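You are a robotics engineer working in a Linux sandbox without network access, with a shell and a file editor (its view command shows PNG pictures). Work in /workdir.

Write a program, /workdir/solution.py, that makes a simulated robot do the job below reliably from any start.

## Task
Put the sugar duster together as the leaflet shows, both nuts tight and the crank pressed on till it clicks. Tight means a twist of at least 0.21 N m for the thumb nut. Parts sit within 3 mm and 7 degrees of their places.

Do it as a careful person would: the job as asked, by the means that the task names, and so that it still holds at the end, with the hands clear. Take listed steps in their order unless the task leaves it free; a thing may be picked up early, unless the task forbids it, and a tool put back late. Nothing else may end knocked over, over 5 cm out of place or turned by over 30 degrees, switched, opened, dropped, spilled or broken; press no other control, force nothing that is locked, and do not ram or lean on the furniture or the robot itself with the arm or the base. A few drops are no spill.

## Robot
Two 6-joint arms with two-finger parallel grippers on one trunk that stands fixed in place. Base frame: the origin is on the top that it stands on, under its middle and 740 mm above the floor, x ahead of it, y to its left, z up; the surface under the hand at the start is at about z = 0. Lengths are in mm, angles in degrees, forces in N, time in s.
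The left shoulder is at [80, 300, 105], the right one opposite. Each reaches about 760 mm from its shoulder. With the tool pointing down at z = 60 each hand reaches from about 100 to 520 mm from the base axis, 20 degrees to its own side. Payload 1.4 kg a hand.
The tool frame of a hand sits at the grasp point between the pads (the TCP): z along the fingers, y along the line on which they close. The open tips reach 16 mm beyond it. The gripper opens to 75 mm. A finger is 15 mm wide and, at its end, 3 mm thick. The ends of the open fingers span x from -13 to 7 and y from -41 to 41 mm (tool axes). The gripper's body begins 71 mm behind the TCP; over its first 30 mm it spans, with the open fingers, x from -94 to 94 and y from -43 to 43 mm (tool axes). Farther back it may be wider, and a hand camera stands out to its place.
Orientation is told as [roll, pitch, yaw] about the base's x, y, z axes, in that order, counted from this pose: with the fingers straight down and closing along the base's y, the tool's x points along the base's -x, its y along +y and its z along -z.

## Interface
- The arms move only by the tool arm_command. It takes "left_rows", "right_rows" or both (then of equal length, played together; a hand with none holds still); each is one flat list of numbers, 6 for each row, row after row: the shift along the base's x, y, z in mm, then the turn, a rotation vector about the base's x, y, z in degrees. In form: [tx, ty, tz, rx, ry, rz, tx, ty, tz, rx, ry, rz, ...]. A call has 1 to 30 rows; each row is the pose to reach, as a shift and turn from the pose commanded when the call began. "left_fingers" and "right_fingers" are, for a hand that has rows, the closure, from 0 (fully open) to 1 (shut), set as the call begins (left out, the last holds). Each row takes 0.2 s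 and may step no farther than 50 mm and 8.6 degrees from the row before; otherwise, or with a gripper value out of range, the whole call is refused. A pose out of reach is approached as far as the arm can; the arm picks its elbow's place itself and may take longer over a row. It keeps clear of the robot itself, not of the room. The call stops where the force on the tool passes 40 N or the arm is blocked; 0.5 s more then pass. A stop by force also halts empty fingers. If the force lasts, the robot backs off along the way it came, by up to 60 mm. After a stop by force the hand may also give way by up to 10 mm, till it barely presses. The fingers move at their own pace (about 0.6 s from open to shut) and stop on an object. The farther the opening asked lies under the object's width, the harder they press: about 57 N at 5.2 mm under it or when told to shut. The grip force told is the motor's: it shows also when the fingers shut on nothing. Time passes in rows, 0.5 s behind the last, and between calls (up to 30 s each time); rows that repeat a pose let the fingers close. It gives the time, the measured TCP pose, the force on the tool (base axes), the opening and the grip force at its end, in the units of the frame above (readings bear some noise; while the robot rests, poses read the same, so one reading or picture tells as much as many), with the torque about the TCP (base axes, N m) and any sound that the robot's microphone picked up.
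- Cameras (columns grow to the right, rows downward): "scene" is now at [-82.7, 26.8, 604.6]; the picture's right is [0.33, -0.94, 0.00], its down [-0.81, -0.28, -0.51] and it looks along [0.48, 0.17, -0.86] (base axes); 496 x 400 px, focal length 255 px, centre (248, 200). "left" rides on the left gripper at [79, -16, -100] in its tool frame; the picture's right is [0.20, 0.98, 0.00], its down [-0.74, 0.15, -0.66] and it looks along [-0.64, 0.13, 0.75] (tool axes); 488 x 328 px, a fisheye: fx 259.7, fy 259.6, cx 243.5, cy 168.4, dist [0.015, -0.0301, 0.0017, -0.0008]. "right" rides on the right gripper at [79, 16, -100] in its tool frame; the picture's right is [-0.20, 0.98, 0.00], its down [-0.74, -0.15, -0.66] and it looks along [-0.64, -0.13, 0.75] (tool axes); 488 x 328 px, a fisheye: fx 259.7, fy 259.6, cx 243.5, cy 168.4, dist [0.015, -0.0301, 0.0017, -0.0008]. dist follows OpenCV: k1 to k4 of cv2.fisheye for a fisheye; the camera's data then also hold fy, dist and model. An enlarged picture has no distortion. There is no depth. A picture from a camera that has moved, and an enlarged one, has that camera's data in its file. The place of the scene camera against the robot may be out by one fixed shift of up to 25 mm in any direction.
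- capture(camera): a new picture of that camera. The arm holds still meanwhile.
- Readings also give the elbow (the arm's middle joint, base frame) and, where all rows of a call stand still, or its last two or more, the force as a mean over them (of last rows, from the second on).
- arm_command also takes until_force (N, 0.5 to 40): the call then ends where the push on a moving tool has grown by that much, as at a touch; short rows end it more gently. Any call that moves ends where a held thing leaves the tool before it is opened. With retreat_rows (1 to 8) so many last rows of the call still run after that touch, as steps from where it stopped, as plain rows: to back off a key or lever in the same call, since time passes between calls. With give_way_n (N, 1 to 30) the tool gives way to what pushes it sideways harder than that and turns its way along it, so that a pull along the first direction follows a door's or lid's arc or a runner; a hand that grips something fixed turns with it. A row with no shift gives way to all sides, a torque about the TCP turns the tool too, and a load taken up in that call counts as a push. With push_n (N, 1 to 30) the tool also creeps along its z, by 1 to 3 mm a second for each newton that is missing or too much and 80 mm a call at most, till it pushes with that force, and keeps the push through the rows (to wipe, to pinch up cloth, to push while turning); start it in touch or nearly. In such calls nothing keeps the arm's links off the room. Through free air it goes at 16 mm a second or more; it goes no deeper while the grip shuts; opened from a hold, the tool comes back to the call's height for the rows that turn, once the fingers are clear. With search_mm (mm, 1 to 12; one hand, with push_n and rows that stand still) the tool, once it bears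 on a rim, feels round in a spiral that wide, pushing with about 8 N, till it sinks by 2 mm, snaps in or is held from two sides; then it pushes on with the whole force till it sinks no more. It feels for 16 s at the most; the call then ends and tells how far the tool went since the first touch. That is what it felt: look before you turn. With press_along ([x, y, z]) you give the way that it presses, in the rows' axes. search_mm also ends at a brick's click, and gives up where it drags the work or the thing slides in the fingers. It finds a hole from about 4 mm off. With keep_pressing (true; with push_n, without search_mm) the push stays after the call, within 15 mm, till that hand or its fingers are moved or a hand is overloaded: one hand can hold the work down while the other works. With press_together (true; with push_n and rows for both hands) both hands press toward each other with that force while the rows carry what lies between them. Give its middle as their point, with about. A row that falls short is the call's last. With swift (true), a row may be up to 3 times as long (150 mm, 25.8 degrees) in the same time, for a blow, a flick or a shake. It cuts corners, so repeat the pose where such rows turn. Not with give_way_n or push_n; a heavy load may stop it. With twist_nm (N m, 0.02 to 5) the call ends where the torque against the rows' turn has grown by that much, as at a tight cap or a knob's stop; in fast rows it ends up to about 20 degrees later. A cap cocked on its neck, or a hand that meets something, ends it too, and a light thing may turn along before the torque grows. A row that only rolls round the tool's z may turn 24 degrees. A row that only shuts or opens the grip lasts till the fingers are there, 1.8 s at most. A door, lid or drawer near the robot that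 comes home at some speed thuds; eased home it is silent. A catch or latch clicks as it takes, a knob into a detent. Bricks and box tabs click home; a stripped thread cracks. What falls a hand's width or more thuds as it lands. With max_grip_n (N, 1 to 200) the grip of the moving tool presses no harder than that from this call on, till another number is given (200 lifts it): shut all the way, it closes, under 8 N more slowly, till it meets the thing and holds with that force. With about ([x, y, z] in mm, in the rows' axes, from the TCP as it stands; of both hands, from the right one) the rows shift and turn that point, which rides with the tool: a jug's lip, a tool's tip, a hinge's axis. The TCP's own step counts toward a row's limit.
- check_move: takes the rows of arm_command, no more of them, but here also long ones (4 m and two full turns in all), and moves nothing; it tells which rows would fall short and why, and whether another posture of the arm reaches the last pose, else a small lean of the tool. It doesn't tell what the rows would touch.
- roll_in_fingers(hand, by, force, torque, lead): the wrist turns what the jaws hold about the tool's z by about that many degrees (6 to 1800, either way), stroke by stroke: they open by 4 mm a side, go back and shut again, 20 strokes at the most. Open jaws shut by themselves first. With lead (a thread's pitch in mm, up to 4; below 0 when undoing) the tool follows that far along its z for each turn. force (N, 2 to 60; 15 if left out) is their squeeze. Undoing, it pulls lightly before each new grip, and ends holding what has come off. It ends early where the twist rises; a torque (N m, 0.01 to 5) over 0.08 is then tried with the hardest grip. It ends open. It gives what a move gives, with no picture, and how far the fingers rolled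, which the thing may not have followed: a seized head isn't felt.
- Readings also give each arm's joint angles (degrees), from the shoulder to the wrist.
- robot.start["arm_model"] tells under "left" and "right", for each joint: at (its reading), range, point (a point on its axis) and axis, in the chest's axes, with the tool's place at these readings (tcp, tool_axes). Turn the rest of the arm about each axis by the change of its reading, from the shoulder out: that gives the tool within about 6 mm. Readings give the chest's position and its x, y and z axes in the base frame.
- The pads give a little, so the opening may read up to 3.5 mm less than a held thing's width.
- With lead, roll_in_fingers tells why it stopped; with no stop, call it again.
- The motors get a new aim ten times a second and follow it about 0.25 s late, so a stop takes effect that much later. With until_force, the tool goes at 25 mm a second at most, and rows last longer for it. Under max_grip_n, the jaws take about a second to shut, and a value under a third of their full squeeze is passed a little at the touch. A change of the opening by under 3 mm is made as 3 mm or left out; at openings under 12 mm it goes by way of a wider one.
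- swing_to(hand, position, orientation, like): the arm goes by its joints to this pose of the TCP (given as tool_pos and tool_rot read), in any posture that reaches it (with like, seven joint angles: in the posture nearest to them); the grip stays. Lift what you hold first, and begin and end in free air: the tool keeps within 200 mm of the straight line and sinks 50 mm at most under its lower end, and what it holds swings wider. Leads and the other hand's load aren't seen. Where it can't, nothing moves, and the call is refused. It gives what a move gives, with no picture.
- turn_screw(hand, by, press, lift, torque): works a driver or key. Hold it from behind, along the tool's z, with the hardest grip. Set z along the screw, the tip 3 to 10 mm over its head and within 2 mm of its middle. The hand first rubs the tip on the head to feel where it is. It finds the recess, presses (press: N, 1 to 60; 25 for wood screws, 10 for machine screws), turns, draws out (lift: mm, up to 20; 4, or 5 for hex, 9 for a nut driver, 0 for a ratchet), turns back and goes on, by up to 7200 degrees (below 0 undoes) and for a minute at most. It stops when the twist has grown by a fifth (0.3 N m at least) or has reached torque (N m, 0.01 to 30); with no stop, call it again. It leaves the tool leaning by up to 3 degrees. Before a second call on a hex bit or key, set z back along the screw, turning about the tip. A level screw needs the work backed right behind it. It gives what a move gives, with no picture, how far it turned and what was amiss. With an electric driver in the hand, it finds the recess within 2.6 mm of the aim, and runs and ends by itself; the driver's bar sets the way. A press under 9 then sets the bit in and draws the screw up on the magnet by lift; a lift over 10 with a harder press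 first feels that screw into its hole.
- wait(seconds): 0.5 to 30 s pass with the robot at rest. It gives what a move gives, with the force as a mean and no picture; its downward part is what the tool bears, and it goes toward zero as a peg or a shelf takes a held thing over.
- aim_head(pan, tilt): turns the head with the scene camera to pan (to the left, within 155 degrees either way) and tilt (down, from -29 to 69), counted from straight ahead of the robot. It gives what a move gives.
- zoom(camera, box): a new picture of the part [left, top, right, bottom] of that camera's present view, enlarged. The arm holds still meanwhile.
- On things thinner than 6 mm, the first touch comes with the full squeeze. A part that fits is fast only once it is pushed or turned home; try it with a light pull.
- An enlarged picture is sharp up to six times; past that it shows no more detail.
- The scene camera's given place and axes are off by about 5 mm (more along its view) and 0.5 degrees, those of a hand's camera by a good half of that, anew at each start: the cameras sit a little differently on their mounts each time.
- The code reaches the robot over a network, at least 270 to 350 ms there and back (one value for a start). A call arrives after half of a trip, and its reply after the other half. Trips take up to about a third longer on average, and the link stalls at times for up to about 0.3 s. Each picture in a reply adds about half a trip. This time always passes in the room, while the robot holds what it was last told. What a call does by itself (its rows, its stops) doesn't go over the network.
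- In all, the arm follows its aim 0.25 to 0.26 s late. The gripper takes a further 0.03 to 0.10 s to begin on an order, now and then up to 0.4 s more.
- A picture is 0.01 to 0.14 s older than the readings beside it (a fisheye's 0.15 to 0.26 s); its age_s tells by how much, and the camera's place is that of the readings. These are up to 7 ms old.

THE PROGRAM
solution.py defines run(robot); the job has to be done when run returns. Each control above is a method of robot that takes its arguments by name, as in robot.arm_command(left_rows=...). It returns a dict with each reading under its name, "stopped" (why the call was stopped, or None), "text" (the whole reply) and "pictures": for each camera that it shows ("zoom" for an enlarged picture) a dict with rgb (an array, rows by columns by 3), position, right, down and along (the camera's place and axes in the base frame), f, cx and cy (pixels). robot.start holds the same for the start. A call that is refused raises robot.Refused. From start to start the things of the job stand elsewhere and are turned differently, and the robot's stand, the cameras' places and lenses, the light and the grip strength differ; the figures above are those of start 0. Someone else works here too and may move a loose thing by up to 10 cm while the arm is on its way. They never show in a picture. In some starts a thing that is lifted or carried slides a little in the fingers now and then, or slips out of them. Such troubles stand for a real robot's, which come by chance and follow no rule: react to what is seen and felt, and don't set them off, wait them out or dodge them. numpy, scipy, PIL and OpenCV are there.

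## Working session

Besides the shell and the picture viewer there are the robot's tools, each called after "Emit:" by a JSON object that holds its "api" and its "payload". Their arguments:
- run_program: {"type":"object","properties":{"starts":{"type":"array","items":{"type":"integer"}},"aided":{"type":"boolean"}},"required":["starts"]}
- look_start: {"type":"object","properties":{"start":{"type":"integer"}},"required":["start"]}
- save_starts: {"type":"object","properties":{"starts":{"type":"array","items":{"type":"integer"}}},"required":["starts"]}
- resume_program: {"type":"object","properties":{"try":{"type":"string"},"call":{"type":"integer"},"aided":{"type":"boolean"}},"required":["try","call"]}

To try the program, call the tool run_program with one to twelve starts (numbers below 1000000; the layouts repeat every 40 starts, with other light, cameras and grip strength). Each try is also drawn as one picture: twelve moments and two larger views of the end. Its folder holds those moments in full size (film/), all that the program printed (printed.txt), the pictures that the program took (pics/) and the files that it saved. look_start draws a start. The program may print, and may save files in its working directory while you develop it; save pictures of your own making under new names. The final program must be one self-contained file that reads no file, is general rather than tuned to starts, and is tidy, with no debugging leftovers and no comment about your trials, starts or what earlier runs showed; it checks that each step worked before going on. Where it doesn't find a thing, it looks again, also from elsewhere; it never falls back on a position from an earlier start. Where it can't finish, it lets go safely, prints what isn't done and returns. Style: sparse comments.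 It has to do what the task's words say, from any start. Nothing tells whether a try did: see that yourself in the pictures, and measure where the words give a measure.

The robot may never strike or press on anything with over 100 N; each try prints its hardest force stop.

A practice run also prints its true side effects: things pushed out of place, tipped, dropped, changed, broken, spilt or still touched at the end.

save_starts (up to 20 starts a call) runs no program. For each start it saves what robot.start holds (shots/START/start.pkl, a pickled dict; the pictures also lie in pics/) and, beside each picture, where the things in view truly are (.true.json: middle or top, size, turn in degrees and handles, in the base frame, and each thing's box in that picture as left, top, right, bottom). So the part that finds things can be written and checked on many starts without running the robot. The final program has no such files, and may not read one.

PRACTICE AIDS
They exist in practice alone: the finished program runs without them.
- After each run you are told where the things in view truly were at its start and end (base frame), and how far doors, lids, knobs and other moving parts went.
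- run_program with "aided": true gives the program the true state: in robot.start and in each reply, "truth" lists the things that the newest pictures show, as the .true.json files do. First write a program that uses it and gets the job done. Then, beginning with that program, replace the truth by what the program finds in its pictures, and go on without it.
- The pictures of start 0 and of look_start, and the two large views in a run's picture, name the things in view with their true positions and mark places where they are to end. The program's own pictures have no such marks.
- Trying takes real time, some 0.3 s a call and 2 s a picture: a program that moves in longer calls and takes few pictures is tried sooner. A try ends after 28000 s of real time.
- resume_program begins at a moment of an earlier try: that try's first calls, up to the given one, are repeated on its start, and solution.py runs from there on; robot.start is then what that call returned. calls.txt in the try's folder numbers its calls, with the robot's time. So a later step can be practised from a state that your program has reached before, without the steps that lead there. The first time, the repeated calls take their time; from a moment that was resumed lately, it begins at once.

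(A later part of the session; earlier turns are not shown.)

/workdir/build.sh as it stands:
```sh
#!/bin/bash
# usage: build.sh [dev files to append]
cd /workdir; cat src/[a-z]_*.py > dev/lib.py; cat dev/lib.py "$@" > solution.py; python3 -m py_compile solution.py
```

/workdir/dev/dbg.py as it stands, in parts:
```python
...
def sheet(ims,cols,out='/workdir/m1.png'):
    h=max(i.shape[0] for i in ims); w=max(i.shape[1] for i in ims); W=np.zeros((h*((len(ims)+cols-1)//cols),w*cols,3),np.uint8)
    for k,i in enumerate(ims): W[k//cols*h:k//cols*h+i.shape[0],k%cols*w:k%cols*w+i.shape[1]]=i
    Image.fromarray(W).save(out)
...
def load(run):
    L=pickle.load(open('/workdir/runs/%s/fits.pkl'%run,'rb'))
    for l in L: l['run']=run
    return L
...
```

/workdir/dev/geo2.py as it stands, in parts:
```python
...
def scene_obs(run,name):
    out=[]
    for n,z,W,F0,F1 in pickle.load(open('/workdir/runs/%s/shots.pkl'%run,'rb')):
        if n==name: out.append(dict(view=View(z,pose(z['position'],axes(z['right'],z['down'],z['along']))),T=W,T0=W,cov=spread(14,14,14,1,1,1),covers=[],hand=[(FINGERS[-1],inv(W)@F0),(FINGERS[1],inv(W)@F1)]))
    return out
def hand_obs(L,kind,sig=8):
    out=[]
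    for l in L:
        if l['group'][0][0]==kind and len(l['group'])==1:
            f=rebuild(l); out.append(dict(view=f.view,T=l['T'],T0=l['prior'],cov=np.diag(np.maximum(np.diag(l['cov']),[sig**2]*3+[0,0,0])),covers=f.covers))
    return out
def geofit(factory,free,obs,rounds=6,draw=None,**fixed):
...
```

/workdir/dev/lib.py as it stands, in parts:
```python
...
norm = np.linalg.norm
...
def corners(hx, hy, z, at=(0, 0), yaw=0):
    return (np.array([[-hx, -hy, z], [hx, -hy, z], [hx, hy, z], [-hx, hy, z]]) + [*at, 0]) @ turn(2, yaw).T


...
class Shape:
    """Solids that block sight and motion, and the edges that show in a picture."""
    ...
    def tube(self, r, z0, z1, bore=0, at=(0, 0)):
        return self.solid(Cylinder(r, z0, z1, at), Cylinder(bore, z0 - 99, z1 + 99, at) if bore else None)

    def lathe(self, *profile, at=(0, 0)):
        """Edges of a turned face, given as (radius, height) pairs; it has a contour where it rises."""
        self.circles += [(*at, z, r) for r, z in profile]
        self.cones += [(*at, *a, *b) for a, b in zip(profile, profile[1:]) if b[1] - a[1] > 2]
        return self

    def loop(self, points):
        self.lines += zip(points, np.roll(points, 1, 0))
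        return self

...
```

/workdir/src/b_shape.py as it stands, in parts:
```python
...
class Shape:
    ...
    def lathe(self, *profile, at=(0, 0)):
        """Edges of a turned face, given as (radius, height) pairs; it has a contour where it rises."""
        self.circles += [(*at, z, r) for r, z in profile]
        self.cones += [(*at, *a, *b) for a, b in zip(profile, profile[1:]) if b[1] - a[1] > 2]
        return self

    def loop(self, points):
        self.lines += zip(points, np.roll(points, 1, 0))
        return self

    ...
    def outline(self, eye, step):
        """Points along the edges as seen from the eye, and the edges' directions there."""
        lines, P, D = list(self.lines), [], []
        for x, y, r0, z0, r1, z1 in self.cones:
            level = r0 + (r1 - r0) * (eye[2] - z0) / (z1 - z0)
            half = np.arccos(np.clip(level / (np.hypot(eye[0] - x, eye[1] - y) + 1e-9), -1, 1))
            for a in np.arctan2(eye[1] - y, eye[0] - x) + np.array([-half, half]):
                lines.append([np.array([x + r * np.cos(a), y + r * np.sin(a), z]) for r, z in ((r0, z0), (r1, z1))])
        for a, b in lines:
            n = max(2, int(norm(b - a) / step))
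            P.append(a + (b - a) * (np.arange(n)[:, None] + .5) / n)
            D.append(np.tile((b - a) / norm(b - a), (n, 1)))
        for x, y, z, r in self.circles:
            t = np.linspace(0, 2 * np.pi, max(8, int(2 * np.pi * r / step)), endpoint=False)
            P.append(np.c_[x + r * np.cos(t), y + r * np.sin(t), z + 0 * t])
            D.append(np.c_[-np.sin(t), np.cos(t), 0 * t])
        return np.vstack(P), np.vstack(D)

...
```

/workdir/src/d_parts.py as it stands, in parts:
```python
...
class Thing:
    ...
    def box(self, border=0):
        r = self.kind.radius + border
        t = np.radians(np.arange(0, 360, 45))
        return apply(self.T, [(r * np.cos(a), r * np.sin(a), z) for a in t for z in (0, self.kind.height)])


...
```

View /workdir/m1.png

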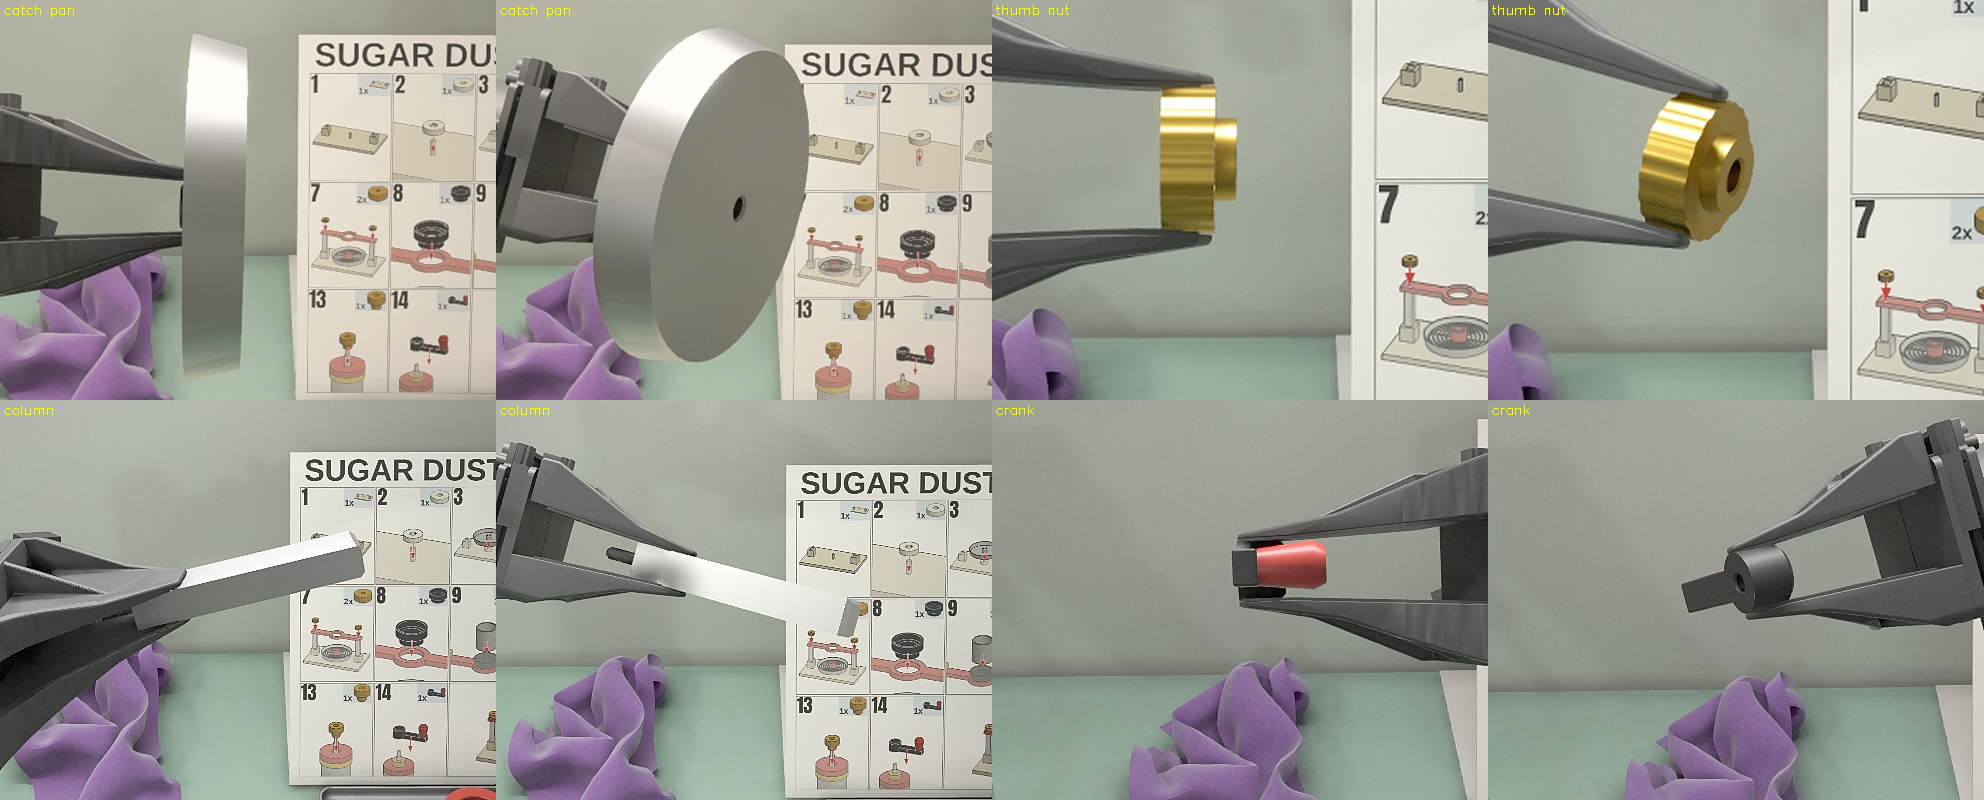

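View /workdir/m2.png

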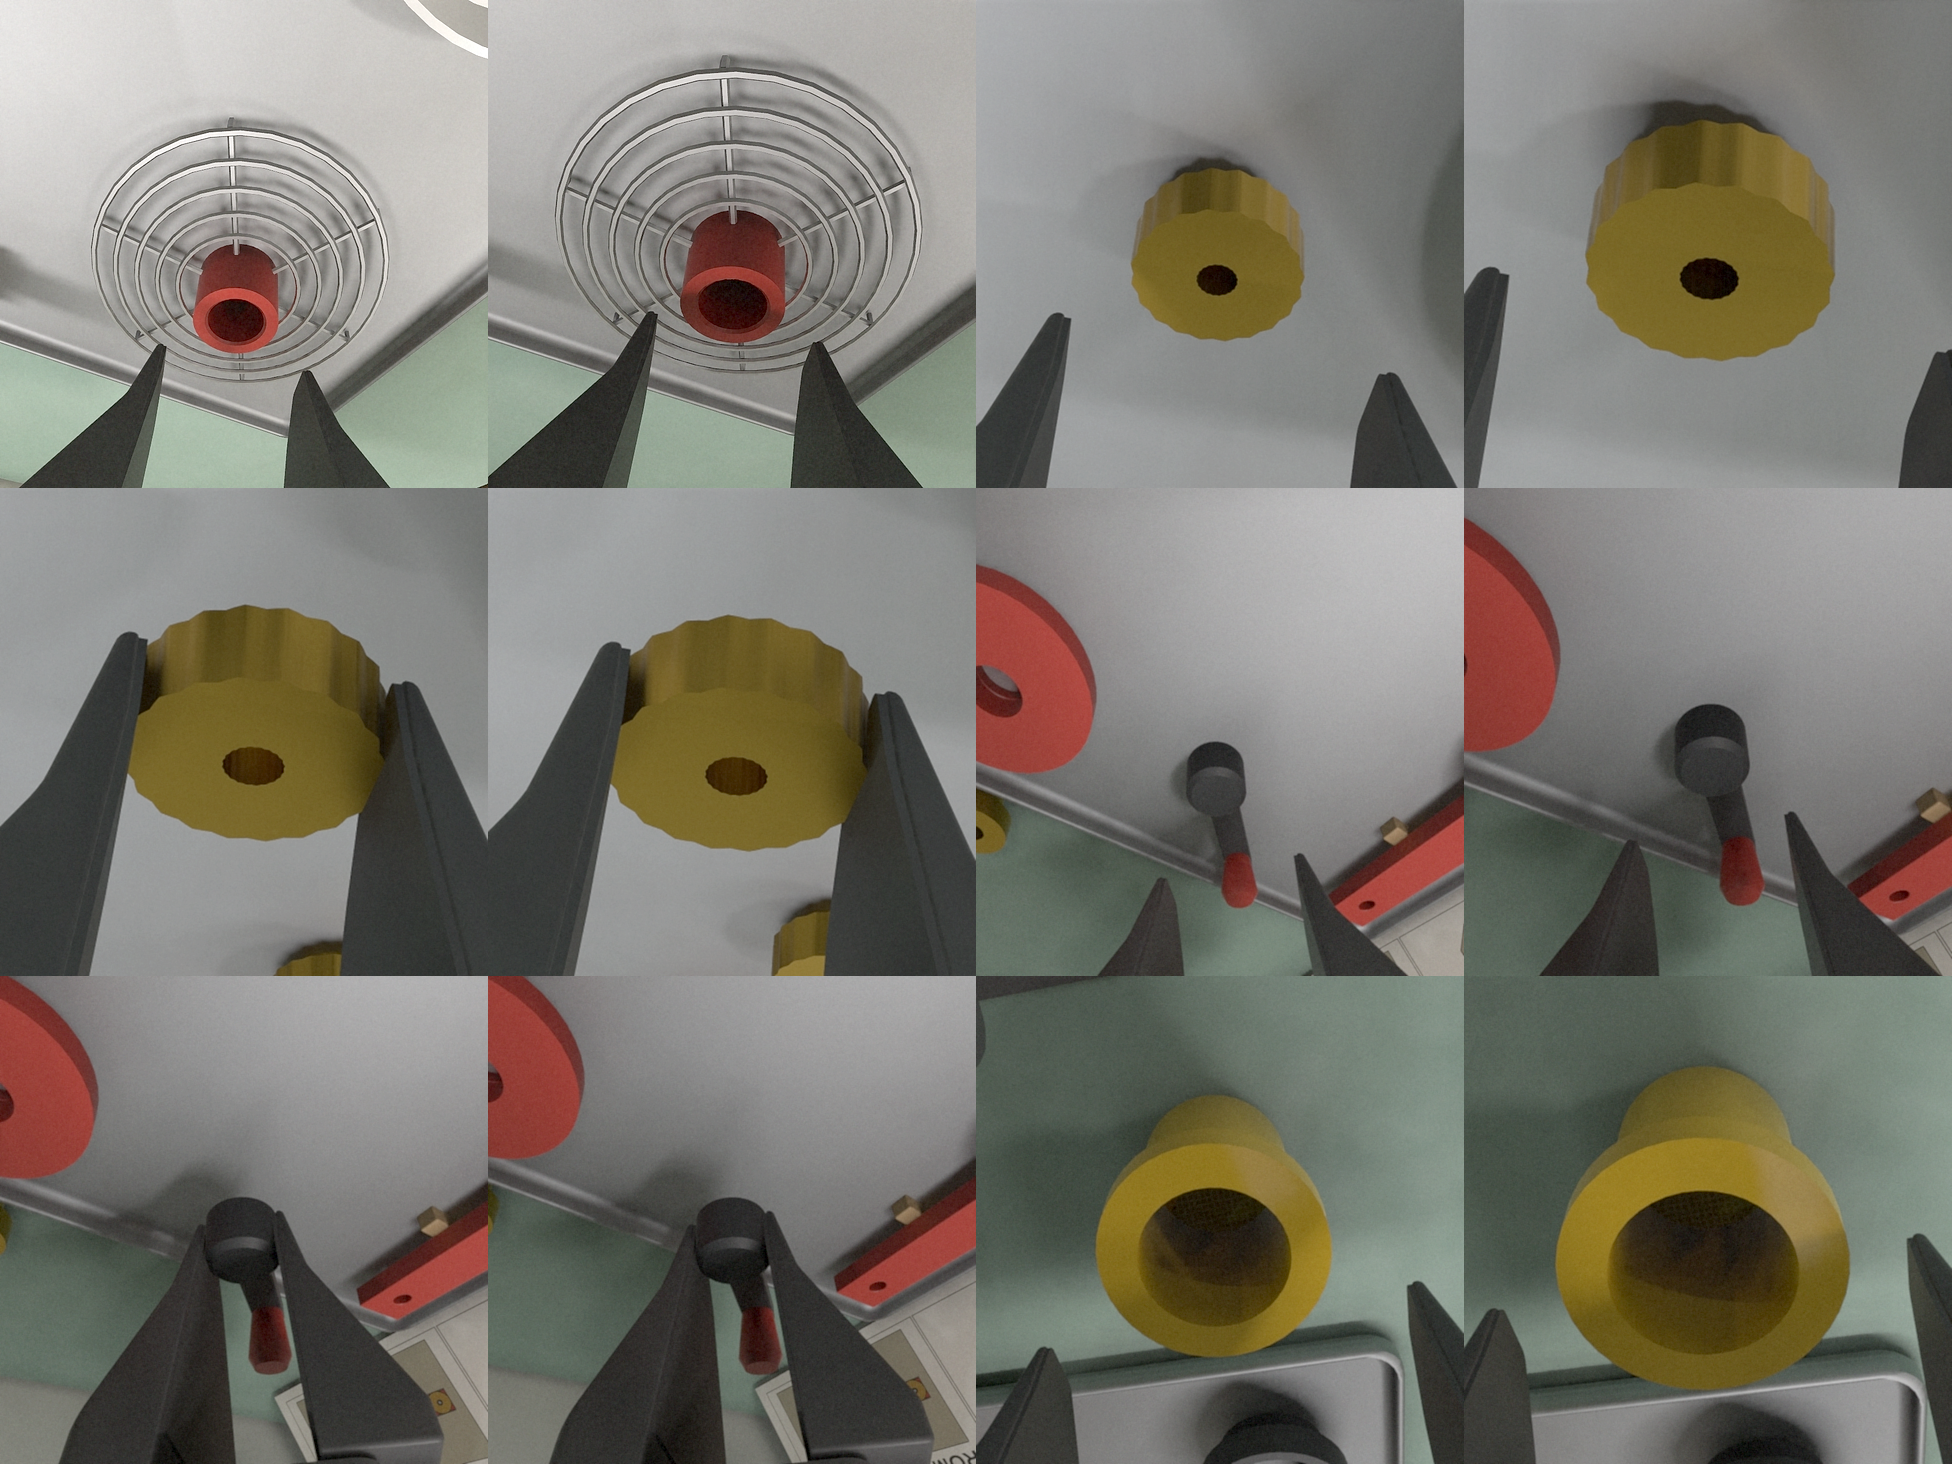

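```bash
cd /workdir/dev && cat > t21.py <<'EOF'
from geo2 import *
L1,L3,L4=[load('012_start%d'%k) for k in (1,3,4)]; ims=[]
def nut(r=13.7,bore=3.2,boss=7.5,under=4,lip=3.8,h=14): return Shape().tube(boss,0,under,bore).tube(r,under,h,bore).lathe((lip,0),(boss,0),(boss,under),(r,under),(r,h),(bore,h))
geofit(nut,'r bore boss under lip',hand_obs(L3,'NUT',3)+scene_obs('012_start3','thumb nut'),draw=ims,rounds=8)
def grid(hub=15,bore=10.6,low=0,r0=20,r1=56,z=8,w=1,h=26):
    s=Shape().tube(hub,low,h,bore).lathe((hub,low),(hub,h),(bore,h))
    for r in np.linspace(r0,r1,5): s.lathe((r+w,z),(r-w,z))
    return s
for z in (6,9):
  geofit(grid,'hub bore r0 r1 z w',hand_obs(L1,'GRID',3),draw=ims,rounds=12,z=z)
def crank(hub=11,neck=16,top=9.5,h=18,throw=45,k0=6,k1=8.5,kz=26,cap=6,half=6,a0=0,a1=8,end=53,lip=3.8):
    return (Shape().tube(hub,0,h).lathe((lip,0),(hub,0),(hub,neck),(top,h)).box((end-9)/2,half,a0,a1,((end+9)/2,0)).tube(k0,a1,30,at=(throw,0)).lathe((k0,a1),(k1,kz),(cap,30),at=(throw,0)))
geofit(crank,'hub neck top h throw k0 k1 kz cap half a1 end lip',hand_obs(L4,'CRANK',3)+scene_obs('012_start4','crank'),draw=ims,rounds=12)
sheet(ims,4)
EOF
python3 t21.py
```

```text
nut [0.71 0.59 0.61 0.57 0.78 0.81] {'r': 13.85, 'bore': 3.28, 'boss': 7.84, 'under': 4.13, 'lip': 3.9} dz [ 1.76 -0.5  -2.67 -1.65  4.87 -0.07]
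grid [0.71 0.65] {'hub': 15.97, 'bore': 11.5, 'r0': 22.58, 'r1': 56.69, 'z': 8.08, 'w': 0.4} dz [ 0.05 -1.32]
grid [0.69 0.62] {'hub': 16.04, 'bore': 10.18, 'r0': 22.56, 'r1': 56.85, 'z': 7.7, 'w': 0.4} dz [-0.36 -2.28]
crank [0.76 0.74 0.73 0.77 0.37 0.57] {'hub': 11.02, 'neck': 15.1, 'top': 9.08, 'h': 17.35, 'throw': 46.33, 'k0': 5.73, 'k1': 8.02, 'kz': 25.47, 'cap': 6.02, 'half': 5.96, 'a1': 6.95, 'end': 47.59, 'lip': 4.0} dz [-0.38 -0.34  0.28 -0.09  4.62  8.02]
```

View /workdir/m1.png

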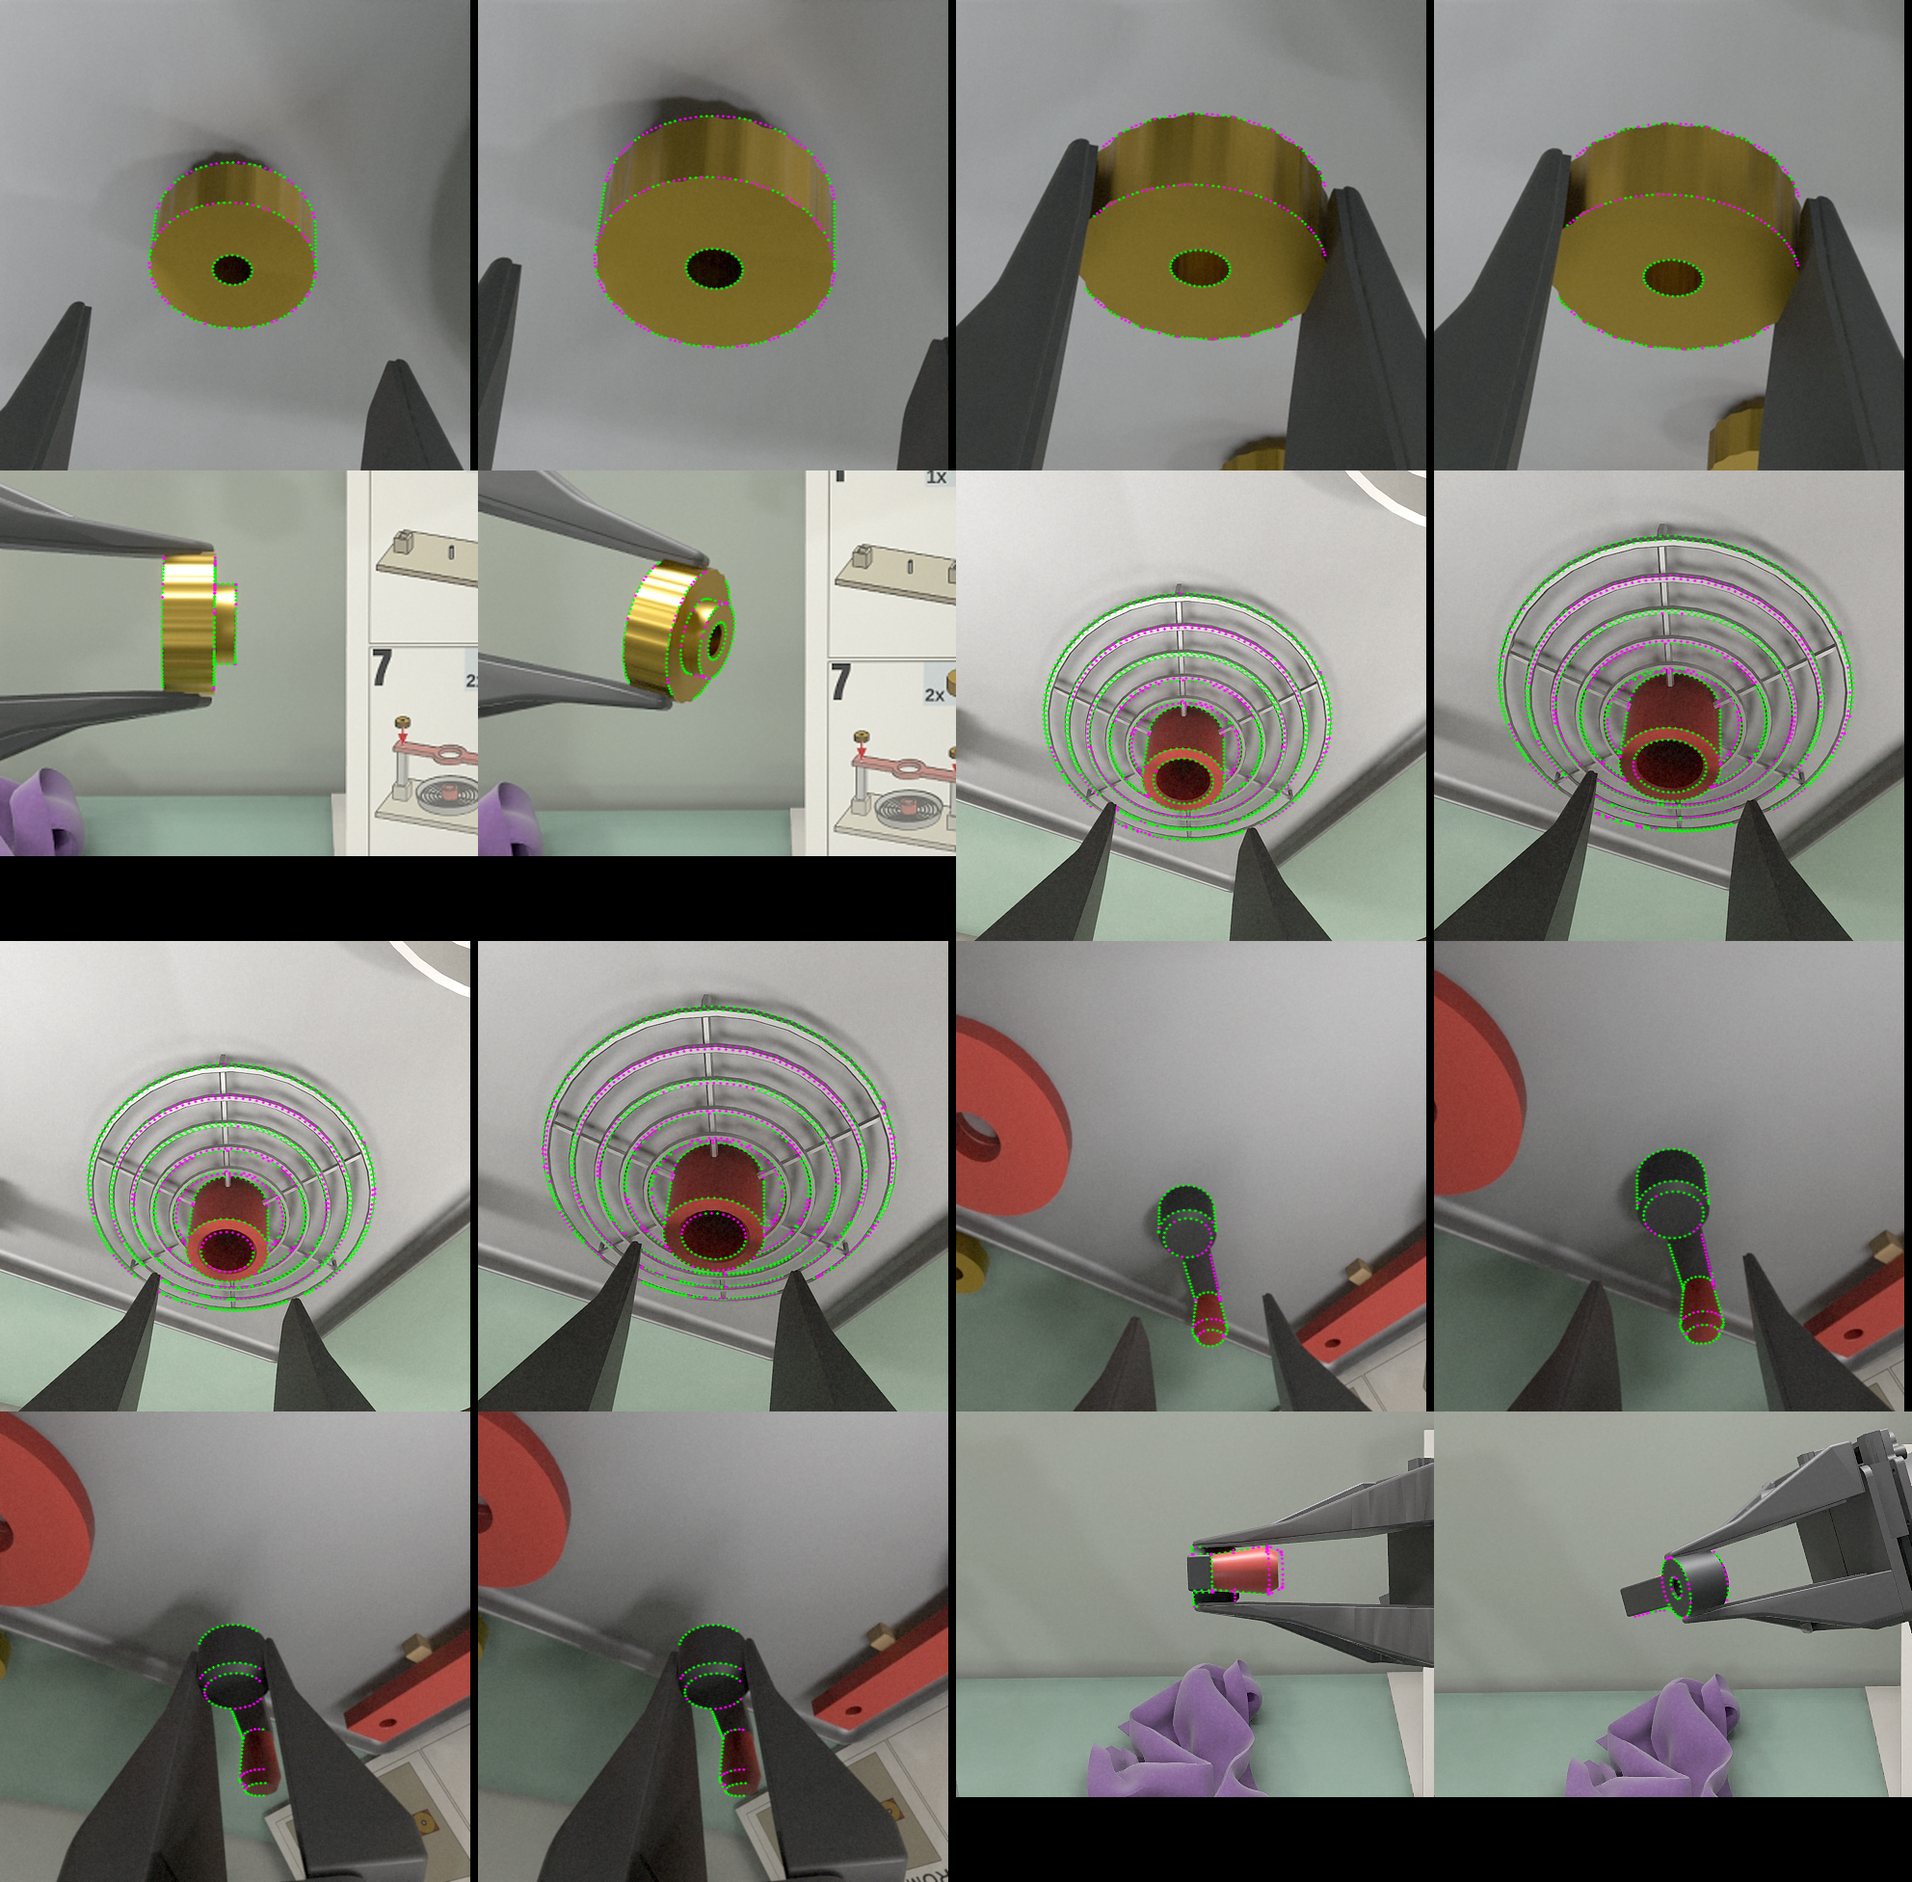

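```bash
cd /workdir/dev && cat > t22.py <<'EOF'
from geo2 import *
L1,L3,L4=[load('012_start%d'%k) for k in (1,3,4)]; ims=[]
def grid(hub=16,bore=10.8,low=0,r0=22,r1=30,r2=38.5,r3=47,r4=56,z=8,w=1,t=2,h=26):
    s=Shape().tube(hub,low,h,bore).lathe((hub,low),(hub,h),(bore,h))
    for r in (r0,r1,r2,r3,r4): s.tube(r+w,z-t,z,r-w).lathe((r+w,z-t),(r+w,z),(r-w,z),(r-w,z-t))
    return s
for z in (8,9):
  geofit(grid,'bore r0 r1 r2 r3 r4 z w t',hand_obs(L1,'GRID',3),draw=ims,rounds=12,z=z,t=1.8)
def cup(bore=17.7,body=20.5,under=46,low=1,h=55,r=27):
    return Shape().tube(body,low,under,bore).tube(r,under,h,bore).lathe((body,low),(body,under),(r,under),(r,h),(bore,h))
L11=sum([load('011_start%d'%k) for k in (1,3,4)],[])
geofit(cup,'bore body under low',hand_obs(L4,'CUP',3)+hand_obs(L11,'CUP',3),draw=ims,rounds=8)
def column(half=8,shoulder=104,stud=3,h=124,c=1.5):
    s=Shape().box(half,half,c,shoulder).tube(stud,shoulder,h-1).lathe((stud,shoulder),(stud,h-1),(stud-1,h)); return s.loop(corners(half,half,c)).loop(corners(half-c,half-c,0))
geofit(column,'shoulder stud c',hand_obs(L3,'COLUMN',3)+scene_obs('012_start3','column'),draw=ims,rounds=8,shoulder=106)
ims=ims[2:]; print(len(ims))
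sheet(ims,4)
EOF
python3 t22.py
```

```text
grid [0.75 0.73] {'bore': 11.51, 'r0': 23.01, 'r1': 31.02, 'r2': 39.08, 'r3': 47.99, 'r4': 55.97, 'z': 8.77, 'w': 0.48, 't': 1.91} dz [-0.15 -1.52]
grid [0.75 0.73] {'bore': 11.51, 'r0': 23.01, 'r1': 31.02, 'r2': 39.1, 'r3': 47.99, 'r4': 55.97, 'z': 8.76, 'w': 0.48, 't': 1.9} dz [-0.15 -1.51]
cup [0.95 0.96 0.94 0.93] {'bore': 17.7, 'body': 20.45, 'under': 45.97, 'low': 0.99} dz [-0.09  0.11  0.42 -0.08]
column [0.78 0.63 0.89 0.86 0.92 0.86] {'shoulder': 105.03, 'stud': 2.85, 'c': 1.85} dz [-0.27  0.   -0.61 -0.95  0.13  2.57]
12
```

View /workdir/m1.png

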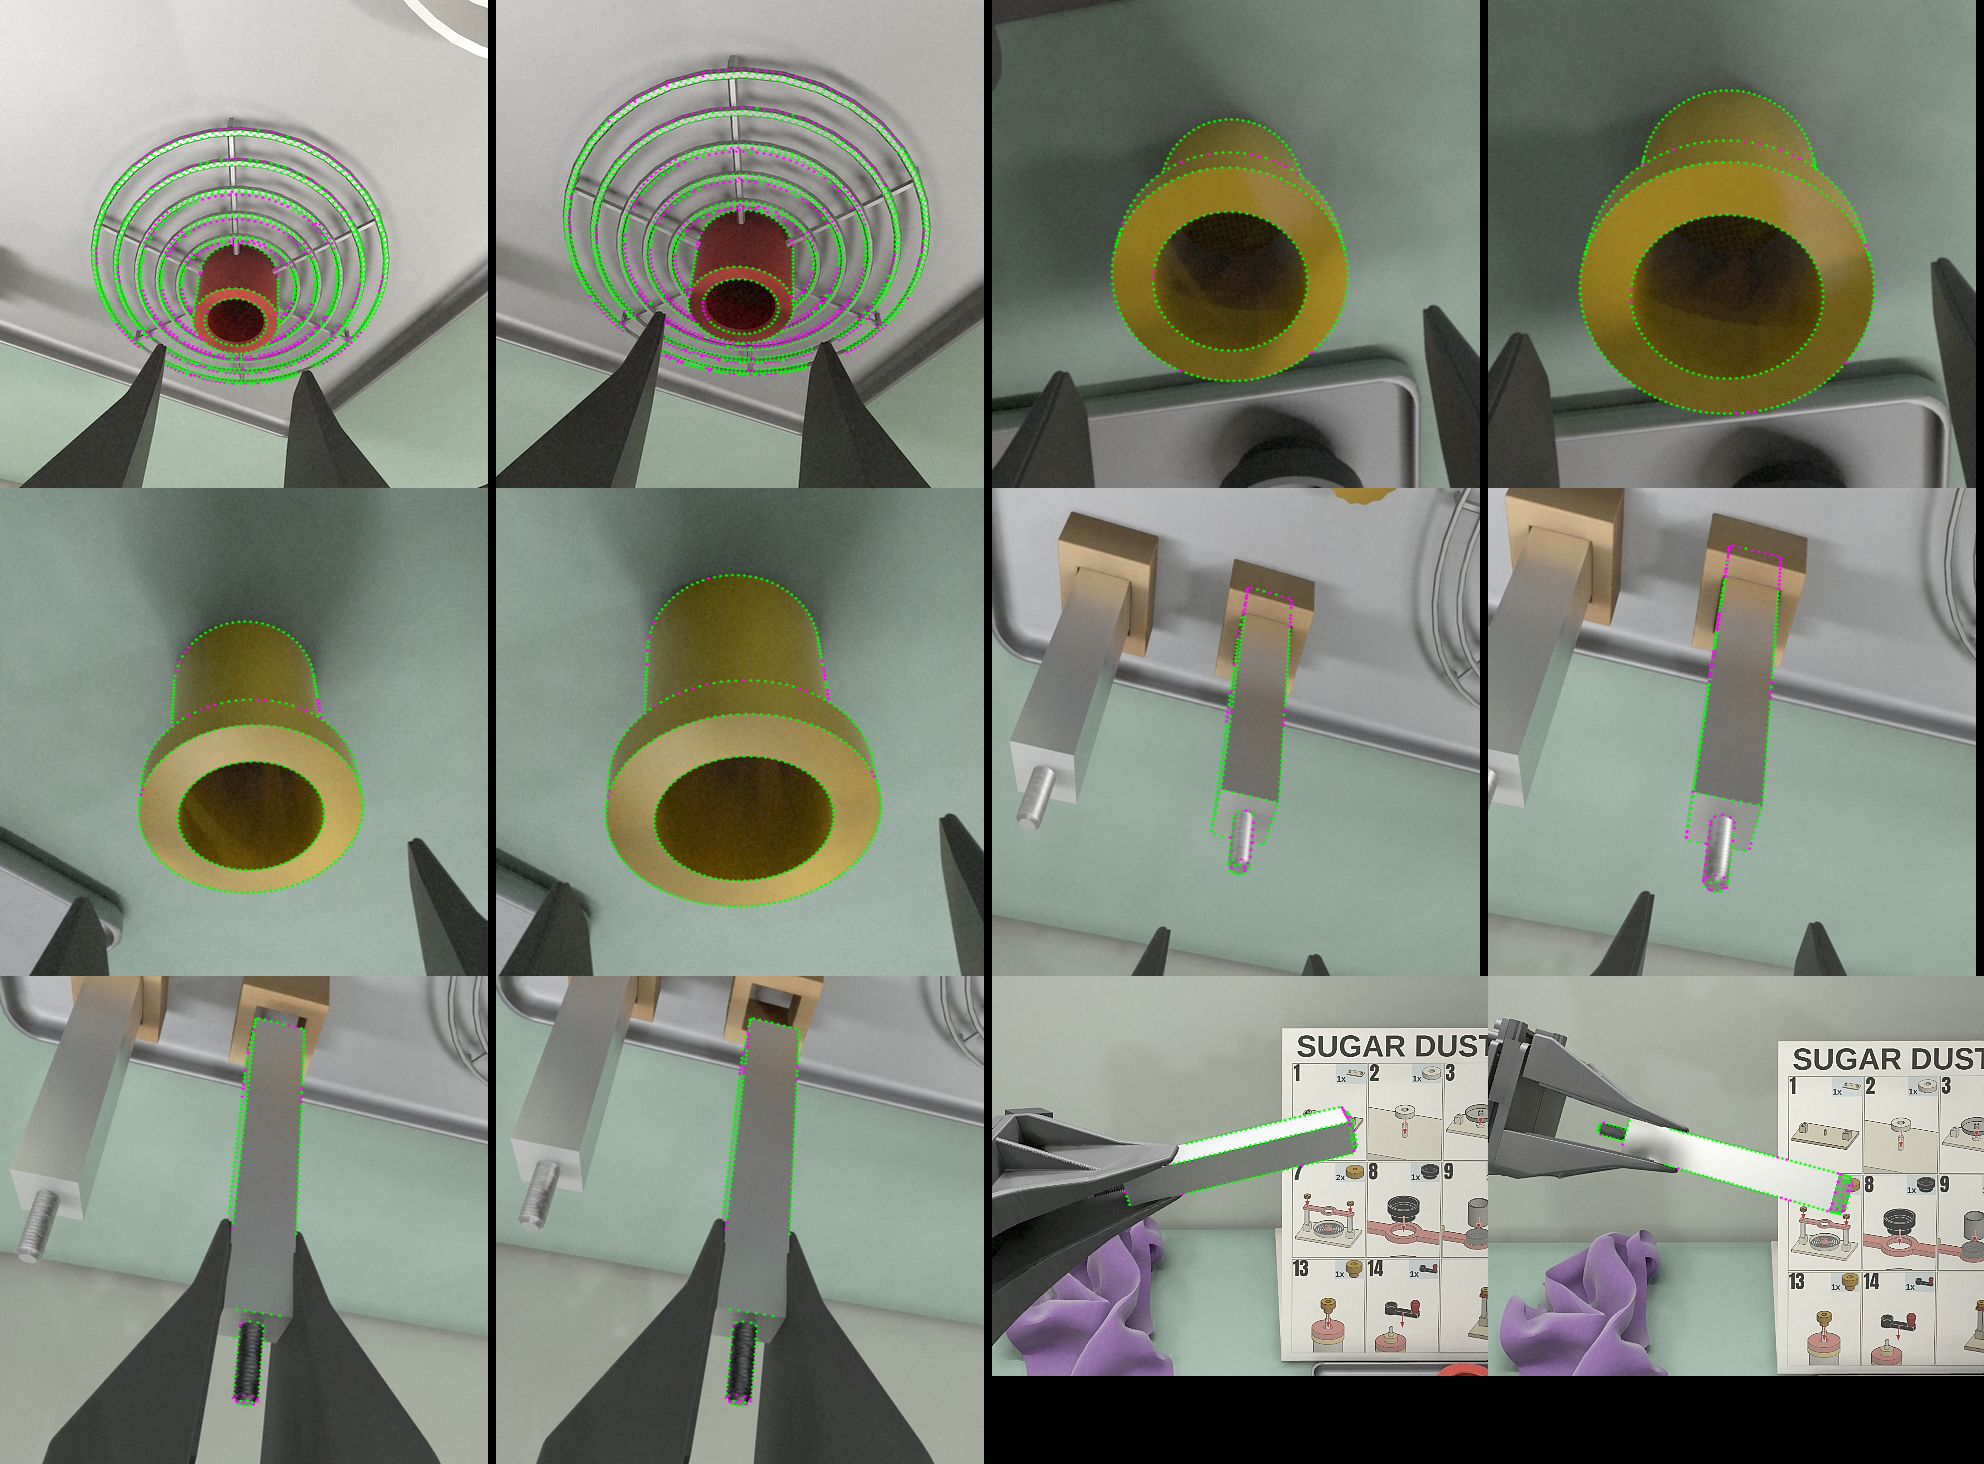

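```bash
cd /workdir && python3 - <<'EOF'
import re
p='src/b_shape.py'; s=open(p).read()
s=s.replace("self.circles += [(*at, z, r) for r, z in profile]","self.circles += [(*at, z, r, 0) for r, z in profile]")
s=s.replace('''    def loop(self, points):''','''    def wire(self, r, z, half):
        self.circles += [(0, 0, z, r, half), (0, 0, z, r, -half)]
        return self

    def loop(self, points):''')
s=s.replace('''        for x, y, z, r in self.circles:
            t = np.linspace(0, 2 * np.pi, max(8, int(2 * np.pi * r / step)), endpoint=False)
            P.append(np.c_[x + r * np.cos(t), y + r * np.sin(t), z + 0 * t])
            D.append(np.c_[-np.sin(t), np.cos(t), 0 * t])
''','''        for x, y, z, r, half in self.circles:
            t = np.linspace(0, 2 * np.pi, max(8, int(2 * np.pi * r / step)), endpoint=False)
            P.append(np.c_[x + r * np.cos(t), y + r * np.sin(t), z + 0 * t])
            D.append(np.c_[-np.sin(t), np.cos(t), 0 * t])
            if half:
                sideways = np.cross(D[-1], eye - P[-1])
                P[-1] += half * sideways / norm(sideways, axis=1)[:, None]
''')
open(p,'w').write(s)
EOF
./build.sh; cd dev; cat > t23.py <<'EOF'
from geo2 import *
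L1,L3,L4=[load('012_start%d'%k) for k in (1,3,4)]; ims=[]
L11=sum([load('011_start%d'%k) for k in (1,3,4)],[])
def grid(hub=16,bore=11.5,low=0,r0=23,r1=31,r2=39,r3=48,r4=56,z=7.8,w=1,h=26):
    s=Shape().tube(hub,low,h,bore).lathe((hub,low),(hub,h),(bore,h))
    for r in (r0,r1,r2,r3,r4): s.wire(r,z,w)
    return s
geofit(grid,'bore r0 r1 r2 r3 z w',hand_obs(L1,'GRID',3),draw=ims,rounds=12)
def pan(r=66,rim=64.4,foot=61,floor=4,hub=10,top=7.8,h=20,neck=21.6,inner=60.6,lip=5.4):
    return (Shape().tube(foot,0,floor).tube(62.5,6,14,62).tube(r-.3,19,h,rim).tube(hub,0,neck).lathe((lip,0),(foot,0),(r,h),(rim,h),(inner,floor),(hub,floor),(hub,neck),(top,24)))
geofit(pan,'rim floor hub top neck h inner foot lip',hand_obs(L1,'PAN',4)+scene_obs('012_start1','catch pan'),draw=ims,rounds=12,h=22)
def holder(hx=15,hy=20,h=20,bore=9,shoulder=105):
    return Shape().box(8,8,2,shoulder).tube(3,shoulder,123).lathe((3,shoulder),(3,123),(2,124)).box(hx,hy,0,h,bore=bore).loop(corners(hx,hy,0))
for hx,hy in((15,20),(20,15)):
  geofit(holder,'hx hy h bore shoulder',hand_obs(L3,'COLUMN',2)[:2],draw=ims,rounds=12,hx=hx,hy=hy)
print(L3[-3]['prior'])
sheet(ims,4)
EOF
python3 t23.py
```

```text
grid [0.89 0.82] {'bore': 11.62, 'r0': 23.51, 'r1': 31.68, 'r2': 39.83, 'r3': 47.91, 'z': 7.75, 'w': 0.55} dz [-0.85 -1.77]
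pan [0.87 0.88 0.89 0.9  0.61 0.93] {'rim': 64.43, 'floor': 4.01, 'hub': 9.95, 'top': 7.97, 'neck': 21.77, 'h': 20.11, 'inner': 60.47, 'foot': 60.97, 'lip': 5.22} dz [ 0.26 -0.13  0.16 -0.17  8.55  9.8 ]
holder [0.73 0.63] {'hx': 14.53, 'hy': 18.8, 'h': 19.87, 'bore': 8.95, 'shoulder': 105.11} dz [-0.26  0.25]
holder [0.73 0.63] {'hx': 19.78, 'hy': 14.49, 'h': 19.48, 'bore': 9.02, 'shoulder': 105.0} dz [-0.46  0.16]
[[  0.01   1.     0.   491.07]
 [ -1.     0.01  -0.   349.61]
 [ -0.    -0.     1.     4.51]
 [  0.     0.     0.     1.  ]]
```

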